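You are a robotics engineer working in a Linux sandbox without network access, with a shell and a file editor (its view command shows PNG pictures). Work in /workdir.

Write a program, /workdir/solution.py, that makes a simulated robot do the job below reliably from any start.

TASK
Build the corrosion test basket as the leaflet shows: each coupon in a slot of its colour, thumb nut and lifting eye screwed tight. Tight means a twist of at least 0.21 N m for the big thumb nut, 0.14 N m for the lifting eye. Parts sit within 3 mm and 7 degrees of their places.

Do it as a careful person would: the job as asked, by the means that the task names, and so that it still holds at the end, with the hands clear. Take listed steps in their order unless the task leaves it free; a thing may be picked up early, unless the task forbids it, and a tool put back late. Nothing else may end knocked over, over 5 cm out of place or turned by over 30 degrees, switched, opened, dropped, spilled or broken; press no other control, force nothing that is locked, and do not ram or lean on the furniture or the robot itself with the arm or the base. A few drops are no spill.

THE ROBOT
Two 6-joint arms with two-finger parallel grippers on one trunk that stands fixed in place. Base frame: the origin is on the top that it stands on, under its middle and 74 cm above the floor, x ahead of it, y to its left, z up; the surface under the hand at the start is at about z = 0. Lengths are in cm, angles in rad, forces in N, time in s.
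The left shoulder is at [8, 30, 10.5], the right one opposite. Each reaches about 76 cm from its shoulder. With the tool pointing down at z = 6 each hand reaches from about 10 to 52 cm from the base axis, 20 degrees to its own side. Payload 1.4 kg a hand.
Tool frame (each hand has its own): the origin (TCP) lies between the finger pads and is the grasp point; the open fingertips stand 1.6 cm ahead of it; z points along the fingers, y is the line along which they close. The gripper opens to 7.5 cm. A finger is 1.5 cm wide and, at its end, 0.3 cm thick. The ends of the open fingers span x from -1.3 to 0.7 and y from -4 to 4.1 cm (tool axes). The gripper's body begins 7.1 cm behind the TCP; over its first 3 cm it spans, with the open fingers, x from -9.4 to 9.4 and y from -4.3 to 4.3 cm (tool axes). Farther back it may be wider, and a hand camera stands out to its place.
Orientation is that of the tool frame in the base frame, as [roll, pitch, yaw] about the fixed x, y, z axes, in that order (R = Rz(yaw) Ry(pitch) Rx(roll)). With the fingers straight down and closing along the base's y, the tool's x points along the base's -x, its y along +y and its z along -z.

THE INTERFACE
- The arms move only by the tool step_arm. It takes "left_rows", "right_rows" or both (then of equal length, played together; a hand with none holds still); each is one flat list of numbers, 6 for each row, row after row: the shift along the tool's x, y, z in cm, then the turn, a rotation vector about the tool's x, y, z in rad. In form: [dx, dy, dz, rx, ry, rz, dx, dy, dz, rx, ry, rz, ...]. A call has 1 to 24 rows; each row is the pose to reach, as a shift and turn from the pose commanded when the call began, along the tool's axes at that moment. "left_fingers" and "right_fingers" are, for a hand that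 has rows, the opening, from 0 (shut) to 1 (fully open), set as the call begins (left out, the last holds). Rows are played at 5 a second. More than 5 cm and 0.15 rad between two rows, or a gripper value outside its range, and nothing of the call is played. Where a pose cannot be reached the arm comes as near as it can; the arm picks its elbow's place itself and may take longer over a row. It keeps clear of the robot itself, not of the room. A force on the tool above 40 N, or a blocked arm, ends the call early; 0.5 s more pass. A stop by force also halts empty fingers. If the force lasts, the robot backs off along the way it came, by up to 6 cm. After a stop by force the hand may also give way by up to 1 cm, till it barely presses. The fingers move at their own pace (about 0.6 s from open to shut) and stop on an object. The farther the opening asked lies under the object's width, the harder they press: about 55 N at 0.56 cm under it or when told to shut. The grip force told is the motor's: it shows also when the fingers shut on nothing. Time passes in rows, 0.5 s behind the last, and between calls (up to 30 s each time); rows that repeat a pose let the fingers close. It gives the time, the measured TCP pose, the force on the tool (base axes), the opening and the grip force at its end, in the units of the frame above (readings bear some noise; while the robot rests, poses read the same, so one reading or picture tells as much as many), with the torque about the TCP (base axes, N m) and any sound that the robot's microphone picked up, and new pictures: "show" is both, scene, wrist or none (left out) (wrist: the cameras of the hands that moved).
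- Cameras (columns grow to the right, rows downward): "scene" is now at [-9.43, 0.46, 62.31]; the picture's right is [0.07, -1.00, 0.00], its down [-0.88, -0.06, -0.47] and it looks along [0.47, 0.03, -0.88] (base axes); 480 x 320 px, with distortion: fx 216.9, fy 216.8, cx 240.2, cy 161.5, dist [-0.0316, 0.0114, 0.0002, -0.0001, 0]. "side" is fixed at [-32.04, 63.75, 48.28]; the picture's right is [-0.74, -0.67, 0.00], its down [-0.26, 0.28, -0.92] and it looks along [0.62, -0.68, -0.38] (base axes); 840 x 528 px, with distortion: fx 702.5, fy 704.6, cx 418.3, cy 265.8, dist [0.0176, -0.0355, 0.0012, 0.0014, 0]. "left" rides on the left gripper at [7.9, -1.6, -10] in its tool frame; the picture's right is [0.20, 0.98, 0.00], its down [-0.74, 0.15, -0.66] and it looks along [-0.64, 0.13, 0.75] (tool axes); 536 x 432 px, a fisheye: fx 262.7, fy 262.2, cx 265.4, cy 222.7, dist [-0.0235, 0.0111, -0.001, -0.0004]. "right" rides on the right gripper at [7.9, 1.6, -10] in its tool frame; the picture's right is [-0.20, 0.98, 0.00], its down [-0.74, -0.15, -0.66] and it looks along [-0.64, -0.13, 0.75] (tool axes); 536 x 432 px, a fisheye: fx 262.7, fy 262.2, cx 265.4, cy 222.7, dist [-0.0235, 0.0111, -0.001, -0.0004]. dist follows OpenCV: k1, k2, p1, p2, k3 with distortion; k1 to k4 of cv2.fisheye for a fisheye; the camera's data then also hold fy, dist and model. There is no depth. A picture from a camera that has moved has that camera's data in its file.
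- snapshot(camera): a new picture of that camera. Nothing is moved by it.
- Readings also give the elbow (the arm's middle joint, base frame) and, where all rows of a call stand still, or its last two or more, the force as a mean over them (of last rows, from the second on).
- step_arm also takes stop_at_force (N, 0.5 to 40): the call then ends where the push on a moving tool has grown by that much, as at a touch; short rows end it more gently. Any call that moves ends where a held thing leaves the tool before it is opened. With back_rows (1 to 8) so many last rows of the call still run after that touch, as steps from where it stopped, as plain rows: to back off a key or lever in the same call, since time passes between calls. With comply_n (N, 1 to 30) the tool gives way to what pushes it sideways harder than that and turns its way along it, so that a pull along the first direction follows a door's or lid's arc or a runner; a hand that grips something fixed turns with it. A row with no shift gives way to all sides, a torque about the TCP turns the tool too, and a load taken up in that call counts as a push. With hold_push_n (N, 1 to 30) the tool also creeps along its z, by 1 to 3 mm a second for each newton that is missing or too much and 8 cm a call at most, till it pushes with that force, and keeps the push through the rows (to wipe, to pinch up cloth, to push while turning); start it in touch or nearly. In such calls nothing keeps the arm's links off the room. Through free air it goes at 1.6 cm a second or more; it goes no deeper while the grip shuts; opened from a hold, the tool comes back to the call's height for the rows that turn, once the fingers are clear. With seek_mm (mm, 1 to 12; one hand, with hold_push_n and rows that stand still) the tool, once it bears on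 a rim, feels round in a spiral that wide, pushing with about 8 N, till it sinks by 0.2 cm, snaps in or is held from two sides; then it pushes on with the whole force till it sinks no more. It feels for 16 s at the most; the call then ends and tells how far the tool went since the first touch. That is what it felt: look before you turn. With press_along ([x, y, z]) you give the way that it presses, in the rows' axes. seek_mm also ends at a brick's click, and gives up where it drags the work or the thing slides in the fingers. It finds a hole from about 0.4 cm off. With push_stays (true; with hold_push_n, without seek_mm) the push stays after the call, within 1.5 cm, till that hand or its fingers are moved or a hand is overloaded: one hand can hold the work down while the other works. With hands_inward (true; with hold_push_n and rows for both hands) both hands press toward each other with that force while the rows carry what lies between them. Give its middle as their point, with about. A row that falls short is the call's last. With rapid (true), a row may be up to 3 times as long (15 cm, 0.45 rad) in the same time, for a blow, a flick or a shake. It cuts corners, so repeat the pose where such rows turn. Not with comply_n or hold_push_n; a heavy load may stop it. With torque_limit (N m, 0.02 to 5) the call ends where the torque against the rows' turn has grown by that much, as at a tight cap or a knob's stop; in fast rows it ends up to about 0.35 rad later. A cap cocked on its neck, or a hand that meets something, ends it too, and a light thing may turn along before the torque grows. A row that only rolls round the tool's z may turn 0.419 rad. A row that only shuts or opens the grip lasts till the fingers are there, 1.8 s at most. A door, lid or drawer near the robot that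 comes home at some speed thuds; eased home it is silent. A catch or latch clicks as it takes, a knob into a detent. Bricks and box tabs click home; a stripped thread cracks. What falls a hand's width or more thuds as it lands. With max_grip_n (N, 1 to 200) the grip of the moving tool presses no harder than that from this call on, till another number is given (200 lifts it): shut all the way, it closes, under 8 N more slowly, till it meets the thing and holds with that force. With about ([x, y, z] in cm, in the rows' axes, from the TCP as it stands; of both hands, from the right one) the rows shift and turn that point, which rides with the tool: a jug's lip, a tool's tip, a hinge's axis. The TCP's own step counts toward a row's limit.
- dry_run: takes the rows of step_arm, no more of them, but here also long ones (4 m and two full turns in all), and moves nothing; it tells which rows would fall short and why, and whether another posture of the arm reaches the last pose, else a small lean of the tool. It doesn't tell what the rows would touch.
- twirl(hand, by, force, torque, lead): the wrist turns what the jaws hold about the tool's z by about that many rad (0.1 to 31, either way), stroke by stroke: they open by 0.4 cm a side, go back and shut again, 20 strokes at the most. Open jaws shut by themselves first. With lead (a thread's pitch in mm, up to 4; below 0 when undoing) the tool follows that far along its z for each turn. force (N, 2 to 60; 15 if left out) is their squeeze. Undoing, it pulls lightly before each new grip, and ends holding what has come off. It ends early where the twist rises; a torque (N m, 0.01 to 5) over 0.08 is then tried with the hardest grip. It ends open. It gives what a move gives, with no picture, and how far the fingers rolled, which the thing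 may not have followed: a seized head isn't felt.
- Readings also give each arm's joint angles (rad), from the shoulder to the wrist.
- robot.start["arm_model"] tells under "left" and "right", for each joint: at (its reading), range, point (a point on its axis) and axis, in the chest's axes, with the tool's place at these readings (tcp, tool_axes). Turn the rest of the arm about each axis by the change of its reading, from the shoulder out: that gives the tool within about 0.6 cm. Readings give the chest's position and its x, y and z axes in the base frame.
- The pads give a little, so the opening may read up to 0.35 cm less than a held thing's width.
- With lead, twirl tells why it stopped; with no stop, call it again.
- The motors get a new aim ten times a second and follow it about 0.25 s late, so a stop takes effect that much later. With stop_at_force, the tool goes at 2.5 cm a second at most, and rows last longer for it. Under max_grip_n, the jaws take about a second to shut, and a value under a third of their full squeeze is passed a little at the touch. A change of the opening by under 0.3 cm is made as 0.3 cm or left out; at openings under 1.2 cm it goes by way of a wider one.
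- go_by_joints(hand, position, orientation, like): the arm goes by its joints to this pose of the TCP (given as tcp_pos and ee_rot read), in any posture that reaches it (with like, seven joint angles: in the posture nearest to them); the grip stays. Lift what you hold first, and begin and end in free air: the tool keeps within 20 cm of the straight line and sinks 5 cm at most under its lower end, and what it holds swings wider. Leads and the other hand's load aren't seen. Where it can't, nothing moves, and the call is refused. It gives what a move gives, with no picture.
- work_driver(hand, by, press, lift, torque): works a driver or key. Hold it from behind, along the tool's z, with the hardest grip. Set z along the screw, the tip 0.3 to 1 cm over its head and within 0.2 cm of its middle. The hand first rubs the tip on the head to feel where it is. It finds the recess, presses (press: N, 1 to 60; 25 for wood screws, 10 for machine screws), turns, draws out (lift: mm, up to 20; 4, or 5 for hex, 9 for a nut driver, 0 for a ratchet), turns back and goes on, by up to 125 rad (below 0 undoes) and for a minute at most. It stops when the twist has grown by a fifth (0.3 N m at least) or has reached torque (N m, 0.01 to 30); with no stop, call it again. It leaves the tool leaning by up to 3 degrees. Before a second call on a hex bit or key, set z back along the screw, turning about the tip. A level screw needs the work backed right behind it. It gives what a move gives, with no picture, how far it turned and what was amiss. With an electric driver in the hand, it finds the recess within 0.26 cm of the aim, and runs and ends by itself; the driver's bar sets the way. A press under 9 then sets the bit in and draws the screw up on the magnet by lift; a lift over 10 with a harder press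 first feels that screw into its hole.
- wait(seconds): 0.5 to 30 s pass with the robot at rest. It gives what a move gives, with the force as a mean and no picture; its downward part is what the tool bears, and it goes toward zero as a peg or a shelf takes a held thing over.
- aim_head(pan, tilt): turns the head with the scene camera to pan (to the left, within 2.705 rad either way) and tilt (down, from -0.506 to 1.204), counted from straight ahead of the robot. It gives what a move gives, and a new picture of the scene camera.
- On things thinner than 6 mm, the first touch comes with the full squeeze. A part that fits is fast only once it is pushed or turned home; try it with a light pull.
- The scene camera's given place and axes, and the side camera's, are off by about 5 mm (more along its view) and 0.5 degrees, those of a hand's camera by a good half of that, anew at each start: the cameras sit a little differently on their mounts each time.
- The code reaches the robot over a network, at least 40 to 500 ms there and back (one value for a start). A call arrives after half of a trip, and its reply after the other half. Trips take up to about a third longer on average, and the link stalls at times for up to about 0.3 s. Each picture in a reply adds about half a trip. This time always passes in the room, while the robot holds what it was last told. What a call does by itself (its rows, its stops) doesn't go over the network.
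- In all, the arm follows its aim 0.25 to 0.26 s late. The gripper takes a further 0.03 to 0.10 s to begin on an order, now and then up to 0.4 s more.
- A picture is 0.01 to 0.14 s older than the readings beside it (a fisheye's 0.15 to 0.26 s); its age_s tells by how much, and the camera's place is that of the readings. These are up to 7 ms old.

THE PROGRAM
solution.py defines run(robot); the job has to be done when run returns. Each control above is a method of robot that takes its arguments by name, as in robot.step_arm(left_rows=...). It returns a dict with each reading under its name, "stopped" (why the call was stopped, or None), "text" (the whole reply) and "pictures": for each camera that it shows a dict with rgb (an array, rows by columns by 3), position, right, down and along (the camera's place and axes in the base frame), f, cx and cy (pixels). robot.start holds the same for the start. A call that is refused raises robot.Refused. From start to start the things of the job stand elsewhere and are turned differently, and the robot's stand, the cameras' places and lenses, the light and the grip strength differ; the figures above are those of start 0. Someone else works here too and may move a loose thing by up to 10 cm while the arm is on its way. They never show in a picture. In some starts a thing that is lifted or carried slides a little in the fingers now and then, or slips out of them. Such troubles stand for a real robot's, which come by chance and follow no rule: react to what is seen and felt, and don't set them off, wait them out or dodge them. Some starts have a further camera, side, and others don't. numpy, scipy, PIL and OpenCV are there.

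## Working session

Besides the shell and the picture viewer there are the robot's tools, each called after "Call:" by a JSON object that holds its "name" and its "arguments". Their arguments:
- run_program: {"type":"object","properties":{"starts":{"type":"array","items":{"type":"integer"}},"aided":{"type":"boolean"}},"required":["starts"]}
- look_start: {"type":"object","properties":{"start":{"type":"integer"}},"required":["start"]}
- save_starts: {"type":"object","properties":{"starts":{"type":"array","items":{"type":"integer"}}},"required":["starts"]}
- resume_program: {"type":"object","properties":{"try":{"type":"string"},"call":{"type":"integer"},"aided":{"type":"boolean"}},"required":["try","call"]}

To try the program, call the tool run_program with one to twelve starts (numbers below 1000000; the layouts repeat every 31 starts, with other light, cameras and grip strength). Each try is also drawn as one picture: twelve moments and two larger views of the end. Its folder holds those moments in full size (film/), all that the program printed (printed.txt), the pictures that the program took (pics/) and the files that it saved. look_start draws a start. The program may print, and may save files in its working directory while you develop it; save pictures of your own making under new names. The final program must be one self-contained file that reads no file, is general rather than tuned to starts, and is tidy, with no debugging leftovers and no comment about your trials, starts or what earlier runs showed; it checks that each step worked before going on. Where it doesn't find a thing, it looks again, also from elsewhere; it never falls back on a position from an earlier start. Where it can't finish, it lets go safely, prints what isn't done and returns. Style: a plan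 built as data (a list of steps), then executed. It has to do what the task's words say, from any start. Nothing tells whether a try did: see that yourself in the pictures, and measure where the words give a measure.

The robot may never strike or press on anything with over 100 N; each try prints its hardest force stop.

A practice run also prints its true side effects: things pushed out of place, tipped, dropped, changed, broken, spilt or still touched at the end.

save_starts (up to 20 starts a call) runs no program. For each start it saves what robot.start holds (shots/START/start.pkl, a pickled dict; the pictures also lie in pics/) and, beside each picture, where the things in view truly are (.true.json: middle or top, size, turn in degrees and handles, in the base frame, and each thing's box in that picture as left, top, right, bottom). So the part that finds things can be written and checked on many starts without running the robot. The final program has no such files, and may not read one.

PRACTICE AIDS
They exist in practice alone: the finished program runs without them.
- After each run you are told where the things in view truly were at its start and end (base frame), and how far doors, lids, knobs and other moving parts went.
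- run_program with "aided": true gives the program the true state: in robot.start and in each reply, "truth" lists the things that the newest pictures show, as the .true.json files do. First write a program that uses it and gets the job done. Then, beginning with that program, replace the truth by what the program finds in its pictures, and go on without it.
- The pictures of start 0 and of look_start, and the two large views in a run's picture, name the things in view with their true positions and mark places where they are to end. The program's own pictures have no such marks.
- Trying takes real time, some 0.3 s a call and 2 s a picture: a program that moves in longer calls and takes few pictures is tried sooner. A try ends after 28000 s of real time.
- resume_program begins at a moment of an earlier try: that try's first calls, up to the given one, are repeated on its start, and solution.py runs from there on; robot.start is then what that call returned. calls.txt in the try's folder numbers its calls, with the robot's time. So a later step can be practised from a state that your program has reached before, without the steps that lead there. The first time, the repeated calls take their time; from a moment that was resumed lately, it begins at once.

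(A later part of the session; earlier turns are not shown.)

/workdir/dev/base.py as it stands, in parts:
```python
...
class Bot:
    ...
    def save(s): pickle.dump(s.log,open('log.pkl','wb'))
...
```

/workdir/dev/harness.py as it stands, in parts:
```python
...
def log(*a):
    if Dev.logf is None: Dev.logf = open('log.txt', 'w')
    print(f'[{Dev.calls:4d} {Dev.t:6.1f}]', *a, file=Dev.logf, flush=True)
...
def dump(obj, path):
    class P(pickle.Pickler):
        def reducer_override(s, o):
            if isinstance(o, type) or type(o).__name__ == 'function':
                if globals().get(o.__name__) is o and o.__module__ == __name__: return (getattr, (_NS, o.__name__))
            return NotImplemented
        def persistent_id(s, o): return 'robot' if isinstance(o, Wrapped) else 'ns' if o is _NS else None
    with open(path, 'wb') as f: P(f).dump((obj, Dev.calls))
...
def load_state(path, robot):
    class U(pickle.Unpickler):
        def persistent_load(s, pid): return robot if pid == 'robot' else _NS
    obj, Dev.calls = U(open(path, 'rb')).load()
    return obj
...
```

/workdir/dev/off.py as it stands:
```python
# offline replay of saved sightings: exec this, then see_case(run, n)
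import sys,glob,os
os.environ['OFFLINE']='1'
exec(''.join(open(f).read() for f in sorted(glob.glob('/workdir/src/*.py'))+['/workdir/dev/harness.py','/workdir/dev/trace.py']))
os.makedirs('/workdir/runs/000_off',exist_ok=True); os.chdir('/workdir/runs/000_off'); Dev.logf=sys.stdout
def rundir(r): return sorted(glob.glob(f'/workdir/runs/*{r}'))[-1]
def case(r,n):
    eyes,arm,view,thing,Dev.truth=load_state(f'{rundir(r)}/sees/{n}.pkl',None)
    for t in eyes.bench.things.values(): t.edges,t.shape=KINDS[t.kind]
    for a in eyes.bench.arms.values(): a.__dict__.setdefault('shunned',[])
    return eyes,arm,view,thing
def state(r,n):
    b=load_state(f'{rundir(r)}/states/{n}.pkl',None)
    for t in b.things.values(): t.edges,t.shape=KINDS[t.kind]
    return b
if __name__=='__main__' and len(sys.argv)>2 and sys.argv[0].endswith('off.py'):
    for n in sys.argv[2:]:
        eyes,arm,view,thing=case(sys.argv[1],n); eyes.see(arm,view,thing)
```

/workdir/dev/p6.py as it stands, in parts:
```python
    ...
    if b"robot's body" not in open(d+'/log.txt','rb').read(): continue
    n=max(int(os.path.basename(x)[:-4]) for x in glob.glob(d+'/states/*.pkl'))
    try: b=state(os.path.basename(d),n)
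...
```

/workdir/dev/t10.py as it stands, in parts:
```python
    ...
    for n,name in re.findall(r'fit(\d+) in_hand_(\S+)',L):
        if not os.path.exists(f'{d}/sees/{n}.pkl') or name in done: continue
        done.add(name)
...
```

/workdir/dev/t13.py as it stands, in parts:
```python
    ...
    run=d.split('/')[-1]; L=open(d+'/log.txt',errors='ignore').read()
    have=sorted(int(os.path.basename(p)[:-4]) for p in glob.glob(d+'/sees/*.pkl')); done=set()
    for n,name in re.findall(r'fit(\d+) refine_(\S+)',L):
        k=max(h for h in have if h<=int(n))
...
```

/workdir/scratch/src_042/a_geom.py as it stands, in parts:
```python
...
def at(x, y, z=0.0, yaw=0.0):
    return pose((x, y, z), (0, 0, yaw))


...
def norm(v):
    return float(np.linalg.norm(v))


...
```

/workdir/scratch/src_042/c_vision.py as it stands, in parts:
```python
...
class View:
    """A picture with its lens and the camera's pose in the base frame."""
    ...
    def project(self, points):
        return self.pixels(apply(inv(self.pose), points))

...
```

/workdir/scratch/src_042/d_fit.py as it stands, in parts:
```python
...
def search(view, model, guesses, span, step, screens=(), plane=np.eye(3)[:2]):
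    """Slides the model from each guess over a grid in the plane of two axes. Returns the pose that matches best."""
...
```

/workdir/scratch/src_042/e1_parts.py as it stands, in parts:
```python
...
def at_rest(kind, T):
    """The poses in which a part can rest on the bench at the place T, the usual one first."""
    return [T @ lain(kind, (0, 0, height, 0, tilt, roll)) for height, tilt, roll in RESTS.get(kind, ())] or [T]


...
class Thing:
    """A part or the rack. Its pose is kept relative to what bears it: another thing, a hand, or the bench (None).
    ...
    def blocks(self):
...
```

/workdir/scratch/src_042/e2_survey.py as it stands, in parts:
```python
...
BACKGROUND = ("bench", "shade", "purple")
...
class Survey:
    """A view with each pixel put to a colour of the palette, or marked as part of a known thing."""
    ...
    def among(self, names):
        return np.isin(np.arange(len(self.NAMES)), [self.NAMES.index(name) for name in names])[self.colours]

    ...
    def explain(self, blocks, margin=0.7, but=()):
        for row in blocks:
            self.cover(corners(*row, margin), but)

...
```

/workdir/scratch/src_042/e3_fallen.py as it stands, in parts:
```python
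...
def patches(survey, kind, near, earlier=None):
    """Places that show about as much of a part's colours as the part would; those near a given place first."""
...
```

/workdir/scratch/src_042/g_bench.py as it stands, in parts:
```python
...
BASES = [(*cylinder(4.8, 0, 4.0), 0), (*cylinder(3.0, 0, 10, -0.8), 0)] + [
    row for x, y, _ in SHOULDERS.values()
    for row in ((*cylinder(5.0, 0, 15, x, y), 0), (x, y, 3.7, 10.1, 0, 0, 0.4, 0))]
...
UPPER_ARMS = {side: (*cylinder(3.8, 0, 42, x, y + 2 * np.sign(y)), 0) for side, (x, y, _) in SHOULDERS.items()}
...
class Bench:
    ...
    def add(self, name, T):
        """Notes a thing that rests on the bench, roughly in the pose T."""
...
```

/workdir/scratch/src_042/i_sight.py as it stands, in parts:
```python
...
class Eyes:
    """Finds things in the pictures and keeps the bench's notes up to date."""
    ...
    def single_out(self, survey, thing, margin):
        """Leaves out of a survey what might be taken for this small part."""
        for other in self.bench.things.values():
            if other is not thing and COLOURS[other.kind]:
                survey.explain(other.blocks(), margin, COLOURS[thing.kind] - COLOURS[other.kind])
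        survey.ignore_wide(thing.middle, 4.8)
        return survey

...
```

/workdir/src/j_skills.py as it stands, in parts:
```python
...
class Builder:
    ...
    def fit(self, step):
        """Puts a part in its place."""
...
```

```bash
cd /workdir && cat src/e3_fallen.py src/e2_survey.py; ls runs/043_start199/ runs/043_start199/pics | head -20; grep -an "fit[0-9]* spot" runs/043_start199/log.txt | sed -n 5,14p | cut -c1-120
```

```text
# ---------------------------------------------------------------- finding a small part, however it lies

COLOURS = {"rack": set(), "sleeve": {"blue"}, "coupon": {"warm", "dark"}, "nut": {"dark"},
           "carrier": {"white", "warm", "dark"},
           **{kind: {"white", "grey"} for kind in ("foot", "keeper", "guard", "washer", "eye")}}


def skin(kind, count=300):
    """Points spread over a part's surface, and normals as long as the area that each stands for."""
    hulls = [ConvexHull(corners(*row)) for row in KINDS[kind][1]]
    triangles = np.concatenate([hull.points[hull.simplices] for hull in hulls])
    normals = np.concatenate([hull.equations[:, :3] for hull in hulls])
    areas = np.linalg.norm(np.cross(triangles[:, 1] - triangles[:, 0], triangles[:, 2] - triangles[:, 0]), axis=1) / 2
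    chosen = np.searchsorted(np.cumsum(areas), (np.arange(count) + 0.5) / count * areas.sum())
    shares = np.random.default_rng(0).dirichlet((1, 1, 1), count)
    return (shares[..., None] * triangles[chosen]).sum(1), normals[chosen] * areas.sum() / count


def patches(survey, kind, near, earlier=None):
    """Places that show about as much of a part's colours as the part would; those near a given place first."""
    mask = survey.mask(1.0, *COLOURS[kind])
    if earlier:
        mask &= ~earlier.mask(1.0, *COLOURS[kind])
    mask = cv2.morphologyEx(mask.astype(np.uint8), cv2.MORPH_OPEN, np.ones((2, 2)))
    _, _, stats, middles = cv2.connectedComponentsWithStats(mask)
    ratios = stats[1:, cv2.CC_STAT_AREA] * CELL ** 2 / (np.linalg.norm(skin(kind)[1], axis=1).sum() / 3)
    places = MAP_CORNER + CELL * middles[1:, ::-1]
    likeness = np.minimum(ratios, 2 / ratios).clip(0, 1) / (1 + np.linalg.norm(places - near[:2], axis=1) / 25)
    return [places[i] for i in np.argsort(-likeness) if likeness[i] > 0.08]


class Silhouettes:
    """Finds the pose in which a part covers most of its own colours, and least of others, in a few surveys."""

    def __init__(self, kind, surveys):
        self.kind, self.random = kind, np.random.default_rng(0)
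        self.points, self.normals = skin(kind)
        worth = np.array([(name in COLOURS[kind]) - (name in BACKGROUND) for name in Survey.NAMES], np.float32)
        self.pictures = [(survey.view, cv2.GaussianBlur(worth[survey.colours], (0, 0), 0.8)) for survey in surveys]

    def match(self, places, every=1):
        """For each place, the solid angle of the part's colours less that of others, and the whole solid angle."""
        poses, net, whole = lain(self.kind, places), 0.0, 0.0
        for view, worth in self.pictures:
            T = inv(view.pose) @ poses
            axes = np.swapaxes(T[:, :3, :3], 1, 2)
            points = self.points[::every] @ axes + T[:, None, :3, 3]
            facing = np.maximum(-(self.normals[::every] @ axes * points).sum(2), 0)
            angles = facing / np.linalg.norm(points, axis=2) ** 3
            uv = view.pixels(points).astype(np.float32)
            net += (angles * cv2.remap(worth, uv[..., 0], uv[..., 1], cv2.INTER_LINEAR)).sum(1)
            whole += angles.sum(1)
        return net, whole

    def climb(self, places, spread):
        """Breeds the best of these places with ever smaller changes. Returns the best one and its match."""
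        for round_number in range(14):
            best = places[np.argsort(-self.match(places, 3 if round_number < 7 else 1)[0])[:25]]
            changes = self.random.normal(size=(175, 6)) * spread * 0.8 ** round_number
            places = np.r_[best, np.repeat(best, 7, 0) + changes]
        return best[0], *np.ravel(self.match(best[:1]))

    def find(self, xy, tops, span):
        """The part's pose within span of xy, resting on one of the tops or leaning, and how well it matches there."""
        scatter = lambda place, spread: place + self.random.uniform(-1, 1, (1500, 6)) * spread
        level, options = np.array([0.4, 0.4, 0, 0.2, 0, 0]), []
        for top in tops:
            for height, tilt, roll in RESTS[self.kind]:
                place = self.climb(scatter([*xy, top + height, 0, tilt, roll], [span, span, 0, PI, 0, 0]), level)[0]
                options += [self.climb(scatter(place + [0, 0, 0, half, 0, 0], level)[:200], level / 2)
                            for half in (0, PI)]
        place, net, whole = max(options, key=lambda option: option[1])
        if self.kind in ("coupon", "guard") and len(self.pictures) > 1:
            free = np.array([1, 1, 1, 0.5, 0.5, 0.5 * (self.kind == "coupon")])
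            places = np.r_[scatter(place, 2 * free), scatter([*xy, 3, 0, 1, 0], [2, 2, 2, PI, 0.7, PI * free[5]])]
            leaning = self.climb(places, 0.4 * free)
            lowest = apply(lain(self.kind, leaning[0]), self.points)[:, 2].min()
            if leaning[1] > 1.2 * net and -0.8 < lowest < max(tops) + 0.8:
                place, net, whole = leaning
        return lain(self.kind, place), net / whole
# ---------------------------------------------------------------- finding things by their colours
# A colour is told by its brightness, redness and greenness, as logarithms and relative to the bench top.

PALETTE = {"bench": (0, 0, 0), "shade": (-0.4, 0, 0), "white": (0.55, 0.42, 0.22), "grey": (0.15, 0.31, 0.13),
           "dark": (-0.6, 0.33, 0.15), "blue": (-0.42, -0.5, -0.29), "purple": (-0.32, 0.35, -0.21),
           "warm": (0.1, 0.9, 0.45)}
# The height at which a thing shows its colours, its radius there, and the least share of each group of colours.
LOOKS = {
    "rack": (1.8, 5.4, [(0.6, "purple")]),
    "carrier": (1.8, 5.4, [(0.5, "white"), (0.08, "warm"), (0.9, "white", "warm", "grey", "dark")]),
    "foot": (1.5, 5.7, [(0.92, "white")]),
    "keeper": (0.8, 5.4, [(0.9, "grey")]),
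    "sleeve": (2.0, 1.0, [(0.8, "blue")]),
    "nut": (0.8, 1.5, [(0.9, "dark")]),
    "eye": (1.0, 1.9, [(0.55, "white", "grey")]),
}
BACKGROUND = ("bench", "shade", "purple")
BUILT_ON = [(0.95, "white", "grey", "warm", "dark", "blue")]
CELL, MAP_CORNER = 0.4, np.array([-10.0, -60.0])
MAP = np.stack(np.meshgrid(*[MAP_CORNER[i] + CELL * np.arange(n) for i, n in enumerate((200, 320))], indexing="ij"), -1)
IN_REACH = (np.abs(MAP - [28, 0]) < [34, 50]).all(2) & (np.abs(MAP[..., 1]) < 30 + MAP[..., 0])


def disc(radius):
    reach = np.arange(-int(radius / CELL), int(radius / CELL) + 1) * CELL
    return (np.hypot(*np.meshgrid(reach, reach)) <= radius).astype(np.uint8)


def cells_of(points):
    index = np.rint((np.asarray(points)[..., :2] - MAP_CORNER) / CELL).astype(int)
    return tuple(np.clip(index[..., i], 0, MAP.shape[i] - 1) for i in range(2))


class Survey:
    """A view with each pixel put to a colour of the palette, or marked as part of a known thing."""

    NAMES = list(PALETTE) + ["known"]

    def __init__(self, view):
        self.view = view
        logs = np.log(cv2.GaussianBlur(view.rgb, (0, 0), 0.5) + 4)
        rows, cols, inside = self.pixels_of(0.0)
        top = logs[rows, cols][inside]
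        blueness = top[:, 2] - top[:, 0]
        bench = np.median(top[blueness > np.percentile(blueness, 97) - 0.15], 0)
        red, green, blue = np.moveaxis(logs - bench, -1, 0)
        tones = np.stack([green, red - blue, green - blue], -1)
        misfit = (((tones[:, :, None] - list(PALETTE.values())) * [0.55, 1, 1.3]) ** 2).sum(-1)
        self.colours = misfit.argmin(-1).astype(np.uint8)

    def pixels_of(self, height):
        uv = self.view.project(np.dstack([MAP, np.full(MAP.shape[:2], height)]))
        rows, cols = (np.clip(np.rint(uv[..., 1 - i]).astype(int), 0, self.view.rgb.shape[i] - 1) for i in range(2))
        return rows, cols, self.view.inside(uv)

    def among(self, names):
        return np.isin(np.arange(len(self.NAMES)), [self.NAMES.index(name) for name in names])[self.colours]

    def cover(self, points, but=()):
        """Marks the pixels that the hull of these points covers, but for those of some colours."""
        if (apply(inv(self.view.pose), points)[:, 2] > 0).all():
            hull = cv2.convexHull(np.rint(self.view.project(points)).astype(np.int32))
            inside = cv2.fillConvexPoly(np.zeros_like(self.colours), hull, 1) > 0
            self.colours[inside & ~self.among(but)] = self.NAMES.index("known")

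    def explain(self, blocks, margin=0.7, but=()):
        for row in blocks:
            self.cover(corners(*row, margin), but)

    def ignore_wide(self, point, width):
        """Marks whatever is neither bench nor rack, and would be wider than this at the distance of the point."""
        radius = width / 2 * self.view.focal[0] / norm(point - self.view.pose[:3, 3])
        solid = ~self.among((*BACKGROUND, "known"))
        cores = cv2.distanceTransform(solid.astype(np.uint8), cv2.DIST_L2, 5) > radius
        near = cv2.distanceTransform((~cores).astype(np.uint8), cv2.DIST_L2, 5) < 1.6 * radius
        self.colours[near & solid] = self.NAMES.index("known")

    def mask(self, height, *names):
        """The map's cells that show one of these colours."""
        rows, cols, inside = self.pixels_of(height)
        return self.among(names)[rows, cols] & inside

    def share(self, height, radius, *names):
        kernel = disc(radius).astype(np.float32)
        return cv2.filter2D(self.mask(height, *names).astype(np.float32), -1, kernel / kernel.sum())

    def likeness(self, kind, top):
        """How much each cell looks like a thing of this kind, built on up to top, with bare bench around it."""
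        height, radius, groups = (top, 5.4, BUILT_ON) if top else LOOKS[kind]
        unknown = np.maximum(1 - self.share(height, radius, "known"), 0.3)
        within = np.prod([np.minimum(self.share(level, radius, *names) / unknown / least, 1)
                          for least, *names in groups for level in {height, LOOKS[kind][0]}], 0)
        within *= 0.3 + 0.7 * unknown
        middle = self.share(height, radius + 0.5, *{name for _, *names in groups for name in names})
        if kind == "rack":
            return within * middle
        inner, outer = disc(radius + 1.0).sum(), disc(radius + 2.6).sum()
        bare = [self.share(height, radius + more, "bench", "shade", "blue")
                + 0.65 * self.share(height, radius + more, "known") for more in (1.0, 2.6)]
        around = (bare[1] * outer - bare[0] * inner) / (outer - inner)
        return within * (0.7 + 0.3 * middle) * np.clip((around - 0.4) / 0.5, 0.2, 1)

    def candidates(self, kind, top=None, count=4):
        """Places where a thing of this kind may stand, the likeliest first, with their likeness."""
        likeness, found = self.likeness(kind, top) * IN_REACH, []
        while len(found) < count and likeness.max() > 0.1:
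            cell = np.unravel_index(likeness.argmax(), likeness.shape)
            found.append((self.rack_at(MAP[cell]) if kind == "rack" else at(*MAP[cell]), likeness[cell]))
            likeness[np.linalg.norm(MAP - MAP[cell], axis=2) < 2 * LOOKS[kind][1] + 1] = 0
        return found

    def rack_at(self, xy):
        purple = cv2.morphologyEx(self.mask(1.8, "purple").astype(np.uint8), cv2.MORPH_OPEN, disc(0.5))
        patches = cv2.connectedComponents(cv2.morphologyEx(purple, cv2.MORPH_CLOSE, disc(2.0)))[1]
        points = MAP[(patches == patches[cells_of(xy)]) & (purple > 0)]
        middle, (length, width), degrees = cv2.minAreaRect(np.r_[points, [xy]].astype(np.float32))
        return at(*middle, 0, wrap(degrees * DEG + (PI / 2 if width > length else 0), PI))

    def is_bare(self, xy):
        return self.share(0.8, 1.2, "bench", "shade")[cells_of(xy)] > 0.95

    def clutter(self):
        """Each cell's distance from whatever stands on the bench, ahead of the robot, and is not known."""
        taken = self.mask(0.0, *self.NAMES[2:-1]) & (MAP[..., 0] > 16)
        taken = cv2.morphologyEx(taken.astype(np.uint8), cv2.MORPH_OPEN, disc(0.9))
        return CELL * cv2.distanceTransform(1 - taken, cv2.DIST_L2, 5)


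runs/043_start199/:
calls.txt
film
film.png
fits
log.txt
pics
printed.txt
sees
solution.py
states

runs/043_start199/pics:
000_left.json
000_left.png
000_right.json
000_right.png
000_scene.json
000_scene.png
000_side.json
471:[ 266  514.9]   fit140 spot_guardrod3 share 0.17 n 6 moved [-0.04 -0.04 -0.01 -0.    0.    0.  ]
476:[ 268  520.0]   fit142 spot_guardrod3 share 0.79 n 31 moved [-0.06  0.08 -0.05  0.09 -0.06  0.  ]
485:[ 271  522.2]   fit143 spot_guardrod3 share 0.59 n 23 moved [-0.03 -0.06 -0.06 -0.19  0.05 -0.  ]
490:[ 273  527.3]   fit145 spot_guardrod3 share 0.31 n 11 moved [ 0.16  0.01 -0.    0.11  0.19 -0.  ]
497:[ 275  532.6]   fit147 spot_guardrod3 share 0.62 n 24 moved [-0.06 -0.01 -0.02 -0.12  0.04  0.  ]
504:[ 278  534.6]   fit148 spot_guardrod3 share 0.62 n 24 moved [-0.01 -0.04 -0.02 -0.15  0.07  0.  ]
509:[ 280  539.7]   fit150 spot_guardrod3 share 0.28 n 9 moved [ 0.1   0.3  -0.    0.09  0.24 -0.  ]
516:[ 282  545.2]   fit152 spot_guardrod3 share 0.67 n 26 moved [-0.03 -0.08 -0.03 -0.25  0.09  0.  ]
523:[ 285  547.2]   fit153 spot_guardrod3 share 0.59 n 23 moved [-0.03  0.01 -0.02 -0.25  0.1   0.  ]
528:[ 287  552.4]   fit155 spot_guardrod3 share 0.23 n 9 moved [ 0.06  0.26  0.    0.11  0.13 -0.  ]
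```

```bash
cd /workdir && ls runs/043_start199/pics | awk -F_ '$1>=256 && $1<=268' | grep png; python - <<'EOF'
from PIL import Image
import glob
d='/workdir/runs/043_start199/'
ps=[p for p in sorted(glob.glob(d+'pics/*.png')) if 257<=int(p.split('/')[-1][:3])<=268]
sc=[p for p in ps if 'scene' in p]
W=Image.new('RGB',(1500,1070))
if sc: W.paste(Image.open(sc[-1]).resize((960,640)),(0,0))
h=[p for p in ps if 'scene' not in p]
for i,p in enumerate(h[:3]): W.paste(Image.open(p).resize((500,403)),(500*i,645))
im=Image.open(d+'fits/142.jpg'); im.thumbnail((530,640)); W.paste(im,(965,0))
W.save('/workdir/scratch/a.png'); print(ps)
EOF
```

```text
262_right.png
263_scene.png
266_right.png
['/workdir/runs/043_start199/pics/262_right.png', '/workdir/runs/043_start199/pics/263_scene.png', '/workdir/runs/043_start199/pics/266_right.png']
```

View /workdir/scratch/a.png

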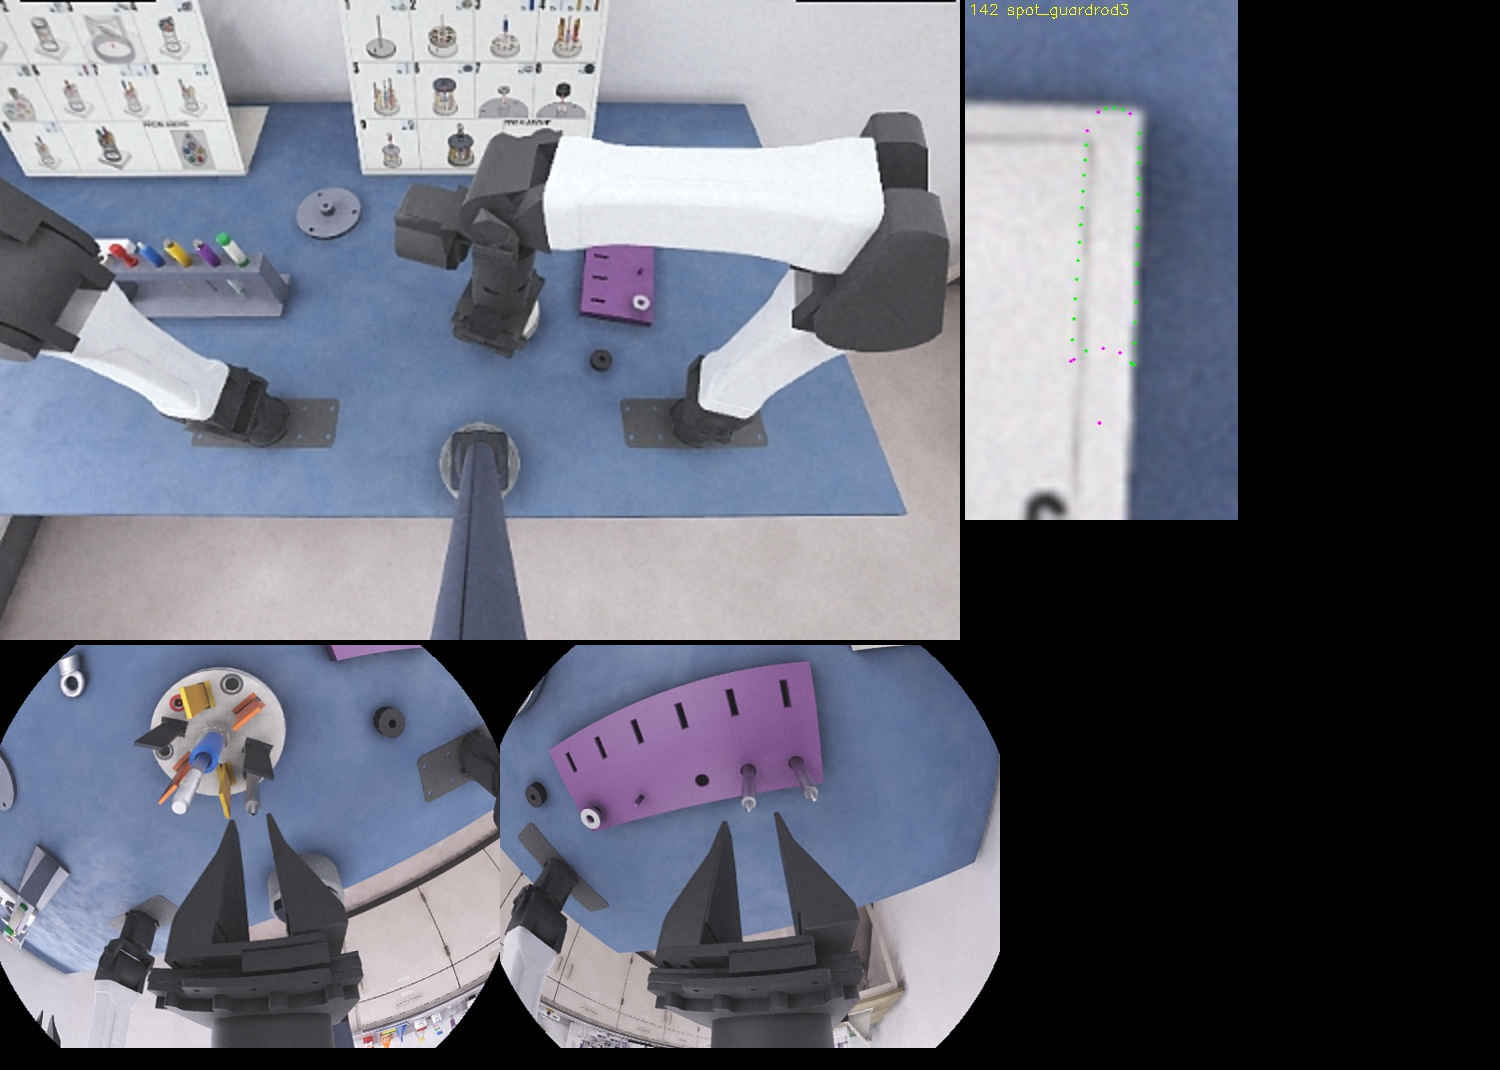

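```bash
cd /workdir && grep -n "aim_head" -A3 runs/043_start199/calls.txt | cut -c1-120 | head -20; ls runs/043_start199/pics | grep scene.png | tr '\n' ' '
```

```text
7:7 15.2 s aim_head
8-8 15.3 s snapshot
9-9 21.5 s step_arm
10-10 23.7 s step_arm
--
260:260 503.7 s aim_head
261-261 503.8 s snapshot
262-262 509.5 s step_arm
263-263 512.1 s step_arm
000_scene.png 009_scene.png 010_scene.png 045_scene.png 046_scene.png 078_scene.png 115_scene.png 142_scene.png 162_scene.png 188_scene.png 205_scene.png 226_scene.png 244_scene.png 263_scene.png 282_scene.png 296_scene.png 297_scene.png 305_scene.png 312_scene.png 319_scene.png 326_scene.png 333_scene.png 340_scene.png 347_scene.png 359_scene.png 366_scene.png 373_scene.png 380_scene.png 387_scene.png 394_scene.png 401_scene.png 408_scene.png 417_scene.png 424_scene.png 431_scene.png 438_scene.png 445_scene.png 452_scene.png 459_scene.png 466_scene.png 475_scene.png 482_scene.png 489_scene.png 496_scene.png 503_scene.png 510_scene.png 517_scene.png 524_scene.png 533_scene.png 540_scene.png 547_scene.png 554_scene.png 561_scene.png 568_scene.png 575_scene.png 582_scene.png 591_scene.png 598_scene.png 605_scene.png 612_scene.png 619_scene.png 626_scene.png 633_scene.png 640_scene.png 649_scene.png 660_scene.png 667_scene.png 674_scene.png 681_scene.png 688_scene.png 695_scene.png 702_scene.png 709_scene.png 718_scene.png 725_scene.png 732_scene.png 739_scene.png 746_scene.png 753_scene.png 760_scene.png 767_scene.png 
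```

```bash
cd /workdir && cat > dev/t17.py <<'EOF'
import sys,json
exec(open('/workdir/dev/off.py').read().split("if __name__")[0])
def load_view(run,name):
    d=rundir(run)+'/pics/'; j=json.load(open(d+name+'.json')); j['rgb']=np.array(Image.open(d+name+'.png').convert('RGB'))
    return j
if __name__=='__main__':
    run='043_start199'; b=state(run,246); j=load_view(run,'296_scene'); print({k:v for k,v in j.items() if k!='rgb'})
EOF
python dev/t17.py; python - <<'EOF'
from PIL import Image
d='/workdir/runs/043_start199/pics/'
W=Image.new('RGB',(1920,640))
W.paste(Image.open(d+'010_scene.png').resize((960,640)),(0,0)); W.paste(Image.open(d+'297_scene.png').resize((960,640)),(960,0)); W.save('/workdir/scratch/a.png')
EOF
```

```text
{'position': [-9.53, 0.0, 62.2], 'right': [0.0006, -1.0, 0.0], 'down': [-0.8915, -0.0005, -0.4531], 'along': [0.4531, 0.0003, -0.8915], 'f': 222.5, 'cx': 240.2, 'cy': 161.5, 'fy': 222.4, 'dist': [-0.0316, 0.0114, 0.0002, -0.0001, 0], 'model': 'radial', 'age_s': 0.121}
```

View /workdir/scratch/a.png

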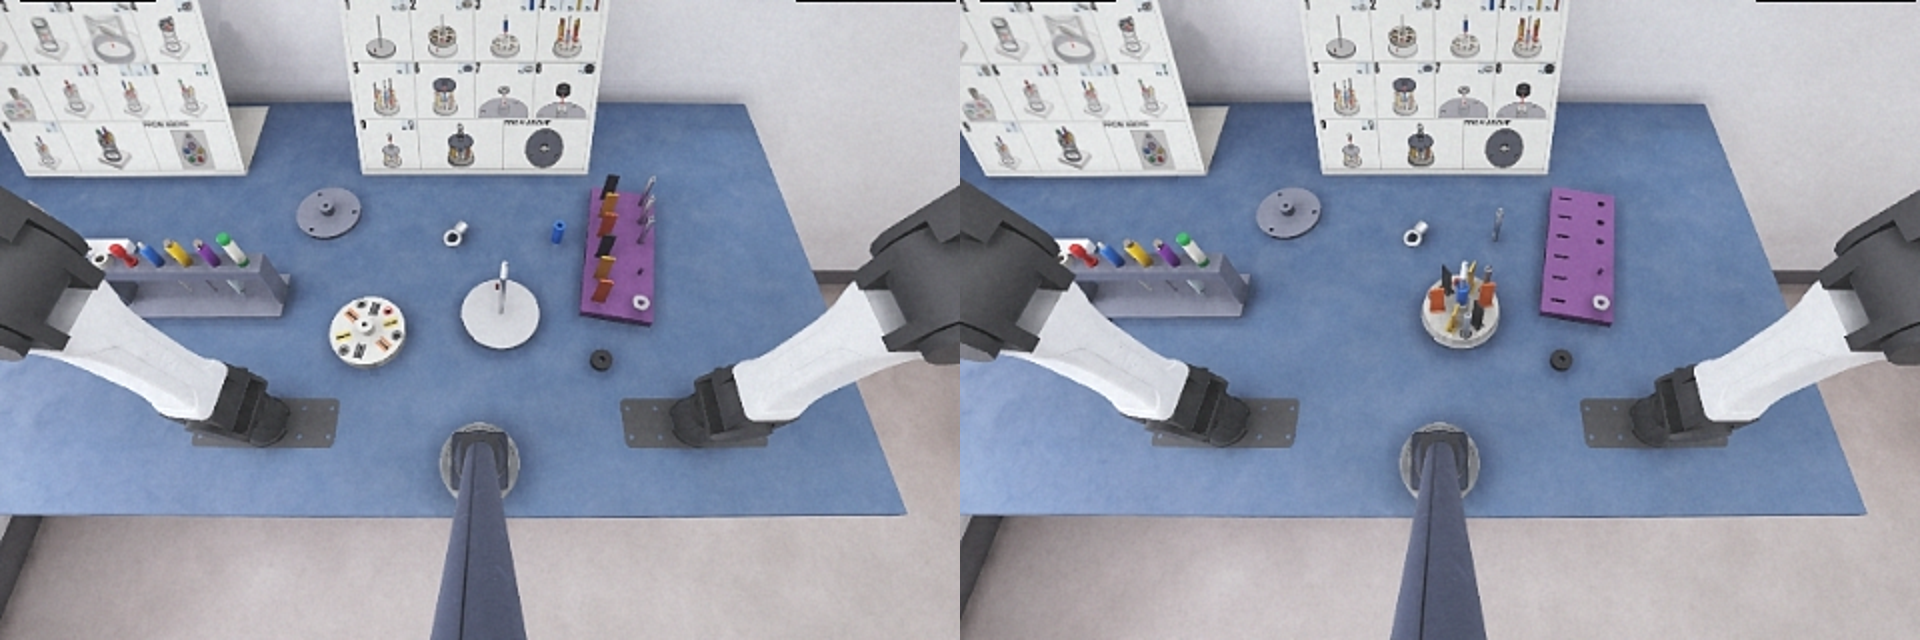

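```bash
cd /workdir && grep -ac "hunt " runs/0[234]*/log.txt | grep -v ":0" | sed 's/runs\///; s/\/log.txt//' | tr '\n' ' '; du -sh runs; sed -n 1,80p dev/harness.py
```

```text
028_start1:8 028_start29:5 028_start3:5 028_start5:4 029_start66:1 029_start68:1 029_start70:5 029_start91:1 032_start119:1 032_start123:1 032_start125:1 033_start129:7 033_start130:1 033_start135:67 037_start130:1 037_start139:10 037_start141:1 038_start153:1 038_start154:1 040_start175:1 043_start199:1 13G	runs


# ======== development harness (not part of the final program) ========
import os, pickle, time, traceback, sys
from PIL import Image
np.set_printoptions(precision=2, suppress=True, linewidth=170)
class Dev:
    calls = 0; t = 0; truth = {}; n = 0; logf = None; reply = None
def log(*a):
    if Dev.logf is None: Dev.logf = open('log.txt', 'w')
    print(f'[{Dev.calls:4d} {Dev.t:6.1f}]', *a, file=Dev.logf, flush=True)
def tw(T): return twist(T) * [1, 1, 1, 57.3, 57.3, 57.3]
class Wrapped:
    def __init__(s, robot): s.r = robot; s.start = robot.start; s.Refused = robot.Refused; s.note(robot.start)
    def note(s, r):
        Dev.t = r.get('time_s', Dev.t); Dev.reply = r
        for t in r.get('truth') or []: Dev.truth.setdefault(t['name'], []); 
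        if r.get('truth'):
            for n in {t['name'] for t in r['truth']}: Dev.truth[n] = [t for t in r['truth'] if t['name'] == n]
    def __getattr__(s, name):
        def call(**kw):
            r = getattr(s.r, name)(**kw); Dev.calls += 1; s.note(r)
            extra = [l for l in r['text'].split('\n') if not any(l.startswith(p) for p in ('time_s', 'left_', 'right_', 'chest', 'head', 'left joints', 'right joints', 'pictures', 'truth'))]
            if r.get('stopped') or (extra and name != 'snapshot'): log('  !', name, r.get('stopped'), '|', ' / '.join(extra)[:500])
            return r
        return call
_fit = fit
def fit(view, model, guess, spread, screens=(), *a, **k):
    f = _fit(view, model, guess, spread, screens, *a, **k)
    who = sys._getframe(1); label = who.f_code.co_name + '_' + str(who.f_locals.get('name') or getattr(who.f_locals.get('thing'), 'name', '')).replace(' ', '')
    Dev.n += 1
    log(f'  fit{Dev.n} {label} share {f.share:.2f} n {f.count} moved', tw(inv(guess) @ f.pose))
    try:
        e = placed(inv(view.pose) @ f.pose, visible_edges(view, model, f.pose, screens))
        uv, _, off, h = find_edges(view, e, 1.5)
        lo = np.maximum(uv.min(0) - 20, 0).astype(int); hi = np.minimum(uv.max(0) + 20, view.rgb.shape[1::-1]).astype(int)
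        sc = min(8, 520 / max(hi - lo))
        im = cv2.resize(view.rgb[lo[1]:hi[1], lo[0]:hi[0]].astype(np.uint8), None, fx=sc, fy=sc, interpolation=cv2.INTER_CUBIC)
        for p, ok in zip(uv, (h > 5) & (abs(off) < .6)):
            q = (p - lo + .5) * sc - .5
            cv2.circle(im, (int(q[0] * 16), int(q[1] * 16)), 18, (0, 255, 0) if ok else (255, 0, 255), -1, cv2.LINE_AA, 4)
        cv2.putText(im, f'{Dev.n} {label}', (3, 14), 0, .5, (255, 255, 0), 1)
        os.makedirs('fits', exist_ok=True); Image.fromarray(im).save(f'fits/{Dev.n:03d}.jpg', quality=88)
    except Exception as ex: log('  no overlay', ex)
    return f
class _P(pickle.Pickler):
    def persistent_id(s, o): return 'robot' if isinstance(o, Wrapped) else None
def dump(obj, path):
    class P(pickle.Pickler):
        def reducer_override(s, o):
            if isinstance(o, type) or type(o).__name__ == 'function':
                if globals().get(o.__name__) is o and o.__module__ == __name__: return (getattr, (_NS, o.__name__))
            return NotImplemented
        def persistent_id(s, o): return 'robot' if isinstance(o, Wrapped) else 'ns' if o is _NS else None
    with open(path, 'wb') as f: P(f).dump((obj, Dev.calls))
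def save_state(obj, tag=''):
    os.makedirs('states', exist_ok=True); dump(obj, f'states/{Dev.calls}.pkl'); log('STATE', Dev.calls, tag)
class _NSC:
    def __getattr__(s, n): return globals()[n]
_NS = _NSC()
def load_state(path, robot):
    class U(pickle.Unpickler):
        def persistent_load(s, pid): return robot if pid == 'robot' else _NS
    obj, Dev.calls = U(open(path, 'rb')).load()
    return obj
TRUE_NAMES = {'foot': 'basket foot', 'carrier': 'slotted carrier', 'keeper': 'keeper disc', 'sleeve': 'spacer sleeve', 'nut': 'big thumb nut', 'eye': 'lifting eye', 'washer': 'thick washer'}
def true_pose(name):
    if name == 'rack':
        w = Dev.truth['thick washer'][0]; yaw = (w['yaw'] + 90) * DEG
        return at(*w['centre'][:2], 0, yaw) @ at(10.5, 3.2)
    t = Dev.truth[TRUE_NAMES[name]][0]
    return at(*t['centre'][:2], t['foot_top_z'][0], t['yaw'] * DEG)
def truth_line(*names):
    return '; '.join(f"{n} {t['centre']} yaw {t['yaw']} tilt {t['tilt']}" for n in names for t in Dev.truth.get(TRUE_NAMES.get(n, n), []))
```

```bash
cd /workdir && cat > dev/t18.py <<'EOF'
# data set of hunts: head pictures before and at the hunt, the notes, the true place
import sys,json,re,pickle
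exec(open('/workdir/dev/t17.py').read().split("if __name__=='__main__':\n    run")[0])
out=[]
for d in sorted(glob.glob('/workdir/runs/0[1234]*_start*')):
    run=d.split('/')[-1]
    if not os.path.exists(d+'/log.txt') or not os.path.exists(d+'/pics'): continue
    L=open(d+'/log.txt',errors='ignore').read().split('\n')
    hunts=[i for i,l in enumerate(L) if re.search(r'\] \.*hunt ',l)]
    if not hunts: continue
    aims=[int(l.split()[0]) for l in open(d+'/calls.txt') if 'aim_head' in l]
    sc=sorted(int(os.path.basename(p).split('_')[0]) for p in glob.glob(d+'/pics/*_scene.png'))
    pairs=[n+1 for n in sc if n+1 in sc and n>0 and n-1 not in sc]
    if len(pairs)!=len(aims): 
        # keep pairs whose first picture has no call of its own
        print(run,'pairs',len(pairs),'aims',len(aims))
    have=sorted(int(os.path.basename(p)[:-4]) for p in glob.glob(d+'/sees/*.pkl'))
    for h in hunts[:9]:
        call=int(L[h][1:5]); name=L[h].split('hunt ')[1].strip()
        a=next((x for x in aims if x>call),None)
        if a is None: continue
        # the picture numbers run ahead of the calls by a slowly growing amount
        cand=[p for p in pairs if p>=a]
        k=aims.index(a); pic=pairs[k] if len(pairs)==len(aims) else min(cand,key=lambda p:abs(p-a*1.13-3)) if cand else None
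        m=next((re.search(r'fit(\d+) ',l) for l in L[h:] if re.search(r'   fit(\d+) ',l)),None)
        ok=next((l for l in L[h:] if '=inspect [' in l and name in l),None)
        tcp=next((re.search(r'tcp \[([^\]]*)\]',l) for l in L[h::-1] if 'tcp [' in l),None)
        if not(m and ok and pic and have): print(run,call,name,'skipped'); continue
        n=min([x for x in have if x>=int(m[1])] or [have[-1]])
        try: eyes,arm,view,thing,truth=load_state(f'{d}/sees/{n}.pkl',None)
        except Exception as e: print(run,'load',repr(e)[:60]); continue
        t=re.search(r'TRUE \[([^\]]*)\]',ok); true=np.array(eval('['+t[1]+']')) if t else None
        notes=[(x.name,x.kind,x.pose if not x.held else np.eye(4)) for x in eyes.bench.things.values()]
        S0=sorted(int(os.path.basename(p)[:-4]) for p in glob.glob(d+'/states/*.pkl'))
        try: b0=load_state(f'{d}/states/{S0[2]}.pkl',None); notes0=[(x.name,x.kind,x.pose) for x in b0.things.values()]
        except Exception as e: print(run,'load0',repr(e)[:60]); continue
        out.append(dict(run=run,call=call,name=name,pic=pic,first=pairs[0],prev=[p for p in sc if p<pic-1],true=true,last=np.array(tcp[1].split(),float),notes=notes,notes0=notes0))
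        print(run,call,name,pic,true,tcp[1])
pickle.dump(out,open('/workdir/scratch/hunts.pkl','wb'))
EOF
python dev/t18.py 2>&1 | cut -c1-130
```

```text
028_start1 110 sleeve 144 [ 25.9 -15.7   0.9]  21.86 -10.08  17.98
028_start1 190 coupon 2 skipped
028_start1 251 coupon 2 skipped
028_start1 314 coupon 2 skipped
028_start1 403 coupon 4 452 [19.8 -6.6  1.9] 16.63 -3.1  13.4 
028_start1 465 coupon 4 skipped
028_start1 606 guard rod 2 657 [ 44.4 -13.8   4.5] 15.48 -2.67 12.23
028_start1 731 washer 783 [ 21.8 -10.7   2.1] 19.23 -7.87 18.56
028_start29 pairs 8 aims 6
Traceback (most recent call last):
  File "/workdir/dev/t18.py", line 37, in <module>
    out.append(dict(run=run,call=call,name=name,pic=pic,first=pairs[0],prev=[p for p in sc if p<pic-1],true=true,last=np.array(tcp
                                                                                                                               ~~~
TypeError: 'NoneType' object is not subscriptable
```

```bash
cd /workdir && python - <<'EOF'
s=open('dev/t18.py').read()
a=s.index("    sc=sorted("); b=s.index("    have=sorted")
s=s[:a]+'''    shots=[int(l.split()[0]) for l in open(d+'/calls.txt') if 'aim_head' in l or 'snapshot' in l]
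    files=[os.path.basename(p)[:-4] for p in sorted(glob.glob(d+'/pics/*.png'),key=lambda p:int(os.path.basename(p).split('_')[0])) if '/000_' not in p]
    if len(shots)!=len(files): print(run,'mismatch',len(shots),len(files)); continue
    of=dict(zip(shots,files)); pairs=[of[a+1] for a in aims]
'''+s[b:]
a=s.index("        # the picture numbers"); b=s.index("        m=next(")
s=s[:a]+"        pic=of[a+1]\n"+s[b:]
s=s.replace("if not(m and ok and pic and have)","if not(m and ok and pic and have and tcp)").replace("prev=[p for p in sc if p<pic-1]","prev=[of[c] for c in shots if c<a and 'scene' in of[c]]")
s=s.replace("print(run,call,name,pic,true,tcp[1])","print(run,call,name,pic,true,tcp[1],re.search(r'est (\\[[^\\]]*\\])',ok)[1])")
open('dev/t18.py','w').write(s)
EOF
python dev/t18.py 2>&1 | cut -c1-130
```

```text
028_start1 110 sleeve 144_scene [ 25.9 -15.7   0.9]  21.86 -10.08  17.98 [ 27.45 -13.66   0.8 ]
028_start1 190 coupon 2 skipped
028_start1 251 coupon 2 skipped
028_start1 314 coupon 2 skipped
028_start1 403 coupon 4 452_scene [19.8 -6.6  1.9] 16.63 -3.1  13.4  [ 21.37 -10.65   0.15]
028_start1 465 coupon 4 skipped
028_start1 606 guard rod 2 657_scene [ 44.4 -13.8   4.5] 15.48 -2.67 12.23 [46.47 12.05  4.89]
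028_start1 731 washer 783_scene [ 21.8 -10.7   2.1] 19.23 -7.87 18.56 [ 22.97 -10.57   1.63]
028_start29 46 nut skipped
028_start29 111 sleeve 142_scene [46.3  4.2  0.9] 48.29  5.07  7.59 [49.36  4.55  0.7 ]
028_start29 286 coupon 5 325_scene [31.8  2.   0.2] 23.06  8.12 24.46 [36.68  3.34  0.25]
028_start29 400 guard rod 3 444_scene [ 41.  -11.8   2.3] 43.37 -9.84 12.27 [ 39.87 -10.02   2.09]
028_start29 538 washer 585_scene [ 27.1 -18.2   2.1]  26.15 -18.76   5.71 [ 28.57 -17.86   1.77]
028_start3 67 sleeve skipped
028_start3 126 sleeve skipped
028_start3 184 sleeve skipped
028_start3 242 sleeve skipped
028_start3 300 sleeve skipped
028_start5 74 sleeve 097_scene [15.1  3.8  4.3] 15.48  0.83 27.01 [13.92  6.25  4.08]
028_start5 120 sleeve 150_scene [15.1  3.8  4.3] 15.48  0.83 27.01 [13.92  6.25  4.08]
028_start5 160 sleeve 194_scene [15.1  3.8  4.3] 15.48  0.83 27.01 [13.92  6.25  4.08]
028_start5 206 sleeve 243_scene [15.1  3.8  4.3] 15.48  0.83 27.01 [13.92  6.25  4.08]
029_start66 586 eye 635_scene [29.9 14.3  0.9] 24.07 -1.44 18.14 [29.97 11.46  1.39]
029_start68 208 coupon 3 245_scene [20.7 -2.7  0.2] 14.27 -1.43 14.62 [22.71 -1.13  0.16]
029_start70 181 coupon 2 217_scene [40.9 16.8  5.5] 34.51 21.47 14.47 [41.52 20.03  2.36]
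029_start70 211 coupon 2 249_scene [38.5 14.4  5.5] 34.51 21.47 14.47 [36.3  12.65  4.49]
029_start70 257 coupon 2 skipped
029_start70 325 coupon 2 skipped
029_start70 404 coupon 2 skipped
029_start91 32 nut skipped
032_start119 24 eye skipped
032_start123 515 guard rod 2 568_scene [19.4 13.7  0.5] 25.61  9.56 16.76 [23.83 14.56  0.97]
032_start125 279 guard rod 3 322_scene [39.6 -7.3  2.3] 40.71 -8.69 18.89 [44.97 -7.42  1.93]
033_start129 208 coupon 5 246_scene [24.1 15.7  1. ] 25.87 15.45 19.61 [27.29 17.12  0.8 ]
033_start129 278 coupon 5 320_scene [24.1 15.7  1. ] 17.54  3.62 19.99 [27.29 17.12  0.8 ]
033_start129 359 coupon 5 403_scene [24.1 15.7  1. ] 17.62  3.69 19.57 [27.29 17.12  0.8 ]
033_start129 432 coupon 5 477_scene [24.1 15.7  1. ] 17.62  3.71 19.49 [27.29 17.12  0.8 ]
033_start129 502 coupon 5 549_scene [24.1 15.7  1. ] 17.56  3.86 19.54 [27.29 17.12  0.8 ]
033_start129 566 coupon 5 614_scene [24.1 15.7  1. ] 17.64  3.66 19.48 [27.29 17.12  0.8 ]
033_start129 631 coupon 5 680_scene [24.1 15.7  1. ] 23.87 19.21 11.01 [27.29 17.12  0.8 ]
033_start130 191 coupon 2 228_scene [ 9.8 17.7  0.2] 15.16  7.12 15.48 [ 5.15 16.31 -0.31]
033_start135 142 sleeve 172_scene [23.   0.1  5.4] 25.65 -4.14 14.76 [21.06 -0.73  3.22]
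033_start135 166 sleeve 198_scene [23.   0.1  5.4] 21.72  4.7  15.79 [21.02 -0.71  3.27]
033_start135 188 sleeve 221_scene [23.   0.1  5.4]   8.26 -61.95  24.74 [21.06 -0.73  3.23]
033_start135 210 sleeve 244_scene [23.   0.1  5.4]   8.46 -62.11  24.72 [20.99 -0.71  3.29]
033_start135 232 sleeve 267_scene [23.   0.1  5.4]   8.39 -61.91  24.57 [20.99 -0.71  3.27]
033_start135 254 sleeve 289_scene [23.   0.1  5.4]   8.52 -62.01  24.64 [20.99 -0.66  3.27]
033_start135 276 sleeve 311_scene [23.   0.1  5.4]   8.45 -62.    24.73 [21.01 -0.7   3.27]
033_start135 298 sleeve 333_scene [23.   0.1  5.4]   8.51 -61.92  24.74 [20.97 -0.73  3.29]
033_start135 320 sleeve 355_scene [23.   0.1  5.4]   8.43 -62.    24.65 [20.99 -0.69  3.27]
037_start130 195 coupon 5 234_scene [27.6  2.2  0.2] 25.8   4.26 13.15 [29.88  3.07 -0.01]
037_start139 39 nut skipped
037_start139 123 nut skipped
037_start139 206 nut skipped
037_start139 298 nut skipped
037_start139 376 nut skipped
037_start139 480 nut skipped
037_start139 575 nut skipped
037_start139 677 nut skipped
037_start139 755 nut skipped
037_start141 377 nut 425_scene [  6.1 -12.    0.7] 18.01  6.14 13.08 [  4.83 -11.78   0.05]
038_start153 397 nut 439_scene [ 54.5 -15.3   0.7] 29.44 10.15 12.9  [ 55.91 -14.26  -0.24]
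038_start154 377 nut 422_scene [ 27.9 -25.5   0.7] 28.04 18.73 13.08 [ 27.66 -26.16   0.13]
040_start175 187 coupon 3 224_scene [22.3 -2.6  0.2] 24.95 -6.31 20.63 [24.98 -3.01  0.1 ]
043_start199 257 guard rod 3 297_scene [37.6 -9.4  4.1] 35.17 -5.46 12.02 [51.91 23.1   0.75]
```

```bash
cd /workdir && cat > dev/t19.py <<'EOF'
import sys,json,re,pickle
exec(open('/workdir/dev/t17.py').read().split("if __name__=='__main__':\n    run")[0])
H=pickle.load(open('/workdir/scratch/hunts.pkl','rb')); seen=set(); tiles=[]
skip={('028_start1',606),('029_start70',181),('029_start70',211)}
class B: pass
def things(notes): return {n:Thing(n,k,T) for n,k,T in notes}
def tones(s):
    logs=np.log(cv2.GaussianBlur(s.view.rgb,(0,0),0.8)+4); return logs
for h in H:
    key=(h['run'],h['name'],tuple(h['true']))
    if key in seen or (h['run'],h['call']) in skip: continue
    seen.add(key)
    T=things(h['notes']); T0=things(h['notes0']); thing=T[h['name']]; thing.local=at_rest(thing.kind,at(*h['last'][:2]))[0]
    e=Eyes(B()); e.bench.things=T
    back=Survey(View(load_view(h['run'],h['first']))); back.explain(BASES+[r for t in T0.values() for r in t.blocks()])
    s=Survey(View(load_view(h['run'],h['pic']))); s.explain(BASES+list(UPPER_ARMS.values())); e.single_out(s,thing,0.5)
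    P=patches(s,thing.kind,thing.middle,back)
    d=[round(float(norm(p-h['true'][:2])),1) for p in P]
    print(h['run'],h['call'],h['name'],'off',round(norm(h['last'][:2]-h['true'][:2]),1),d[:6])
    if len(sys.argv)>1 and hasattr(s,'changed'):
        im=s.view.rgb.astype(np.uint8).copy(); im[s.changed(back)&~s.among(BACKGROUND+('known',))]=(255,0,0)
        uv=s.view.project(h['true'][None])[0]; cv2.circle(im,tuple(int(x) for x in uv),12,(0,255,0)); tiles.append(im[40:270,70:420])
if tiles:
    tiles+=[tiles[0]*0]*(-len(tiles)%5)
    Image.fromarray(np.vstack([np.hstack(tiles[i:i+5]) for i in range(0,len(tiles),5)])).save('/workdir/scratch/a.png')
EOF
python dev/t19.py
```

```text
028_start1 110 sleeve off 6.9 [1.1]
028_start1 403 coupon 4 off 4.7 [49.3]
028_start1 731 washer off 3.8 [13.3, 11.2]
028_start29 111 sleeve off 2.2 [0.5]
028_start29 286 coupon 5 off 10.7 [0.4, 6.3, 26.3]
028_start29 400 guard rod 3 off 3.1 [2.1, 17.5]
028_start29 538 washer off 1.1 [1.6]
028_start5 74 sleeve off 3.0 [1.8]
029_start66 586 eye off 16.8 [1.1, 9.1]
029_start68 208 coupon 3 off 6.6 [0.1, 32.5]
032_start123 515 guard rod 2 off 7.5 [0.9, 13.9, 23.3]
032_start125 279 guard rod 3 off 1.8 [1.9, 27.0]
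033_start129 208 coupon 5 off 1.8 [0.5]
033_start130 191 coupon 2 off 11.9 [1.0, 42.3, 30.0]
033_start135 142 sleeve off 5.0 [3.1]
037_start130 195 coupon 5 off 2.7 [1.4, 25.4]
037_start141 377 nut off 21.7 [1.7]
038_start153 397 nut off 35.7 [1.1]
038_start154 377 nut off 44.2 [1.4]
040_start175 187 coupon 3 off 4.6 [1.2, 5.1, 46.4]
043_start199 257 guard rod 3 off 4.6 [6.3, 14.3, 5.8]
```

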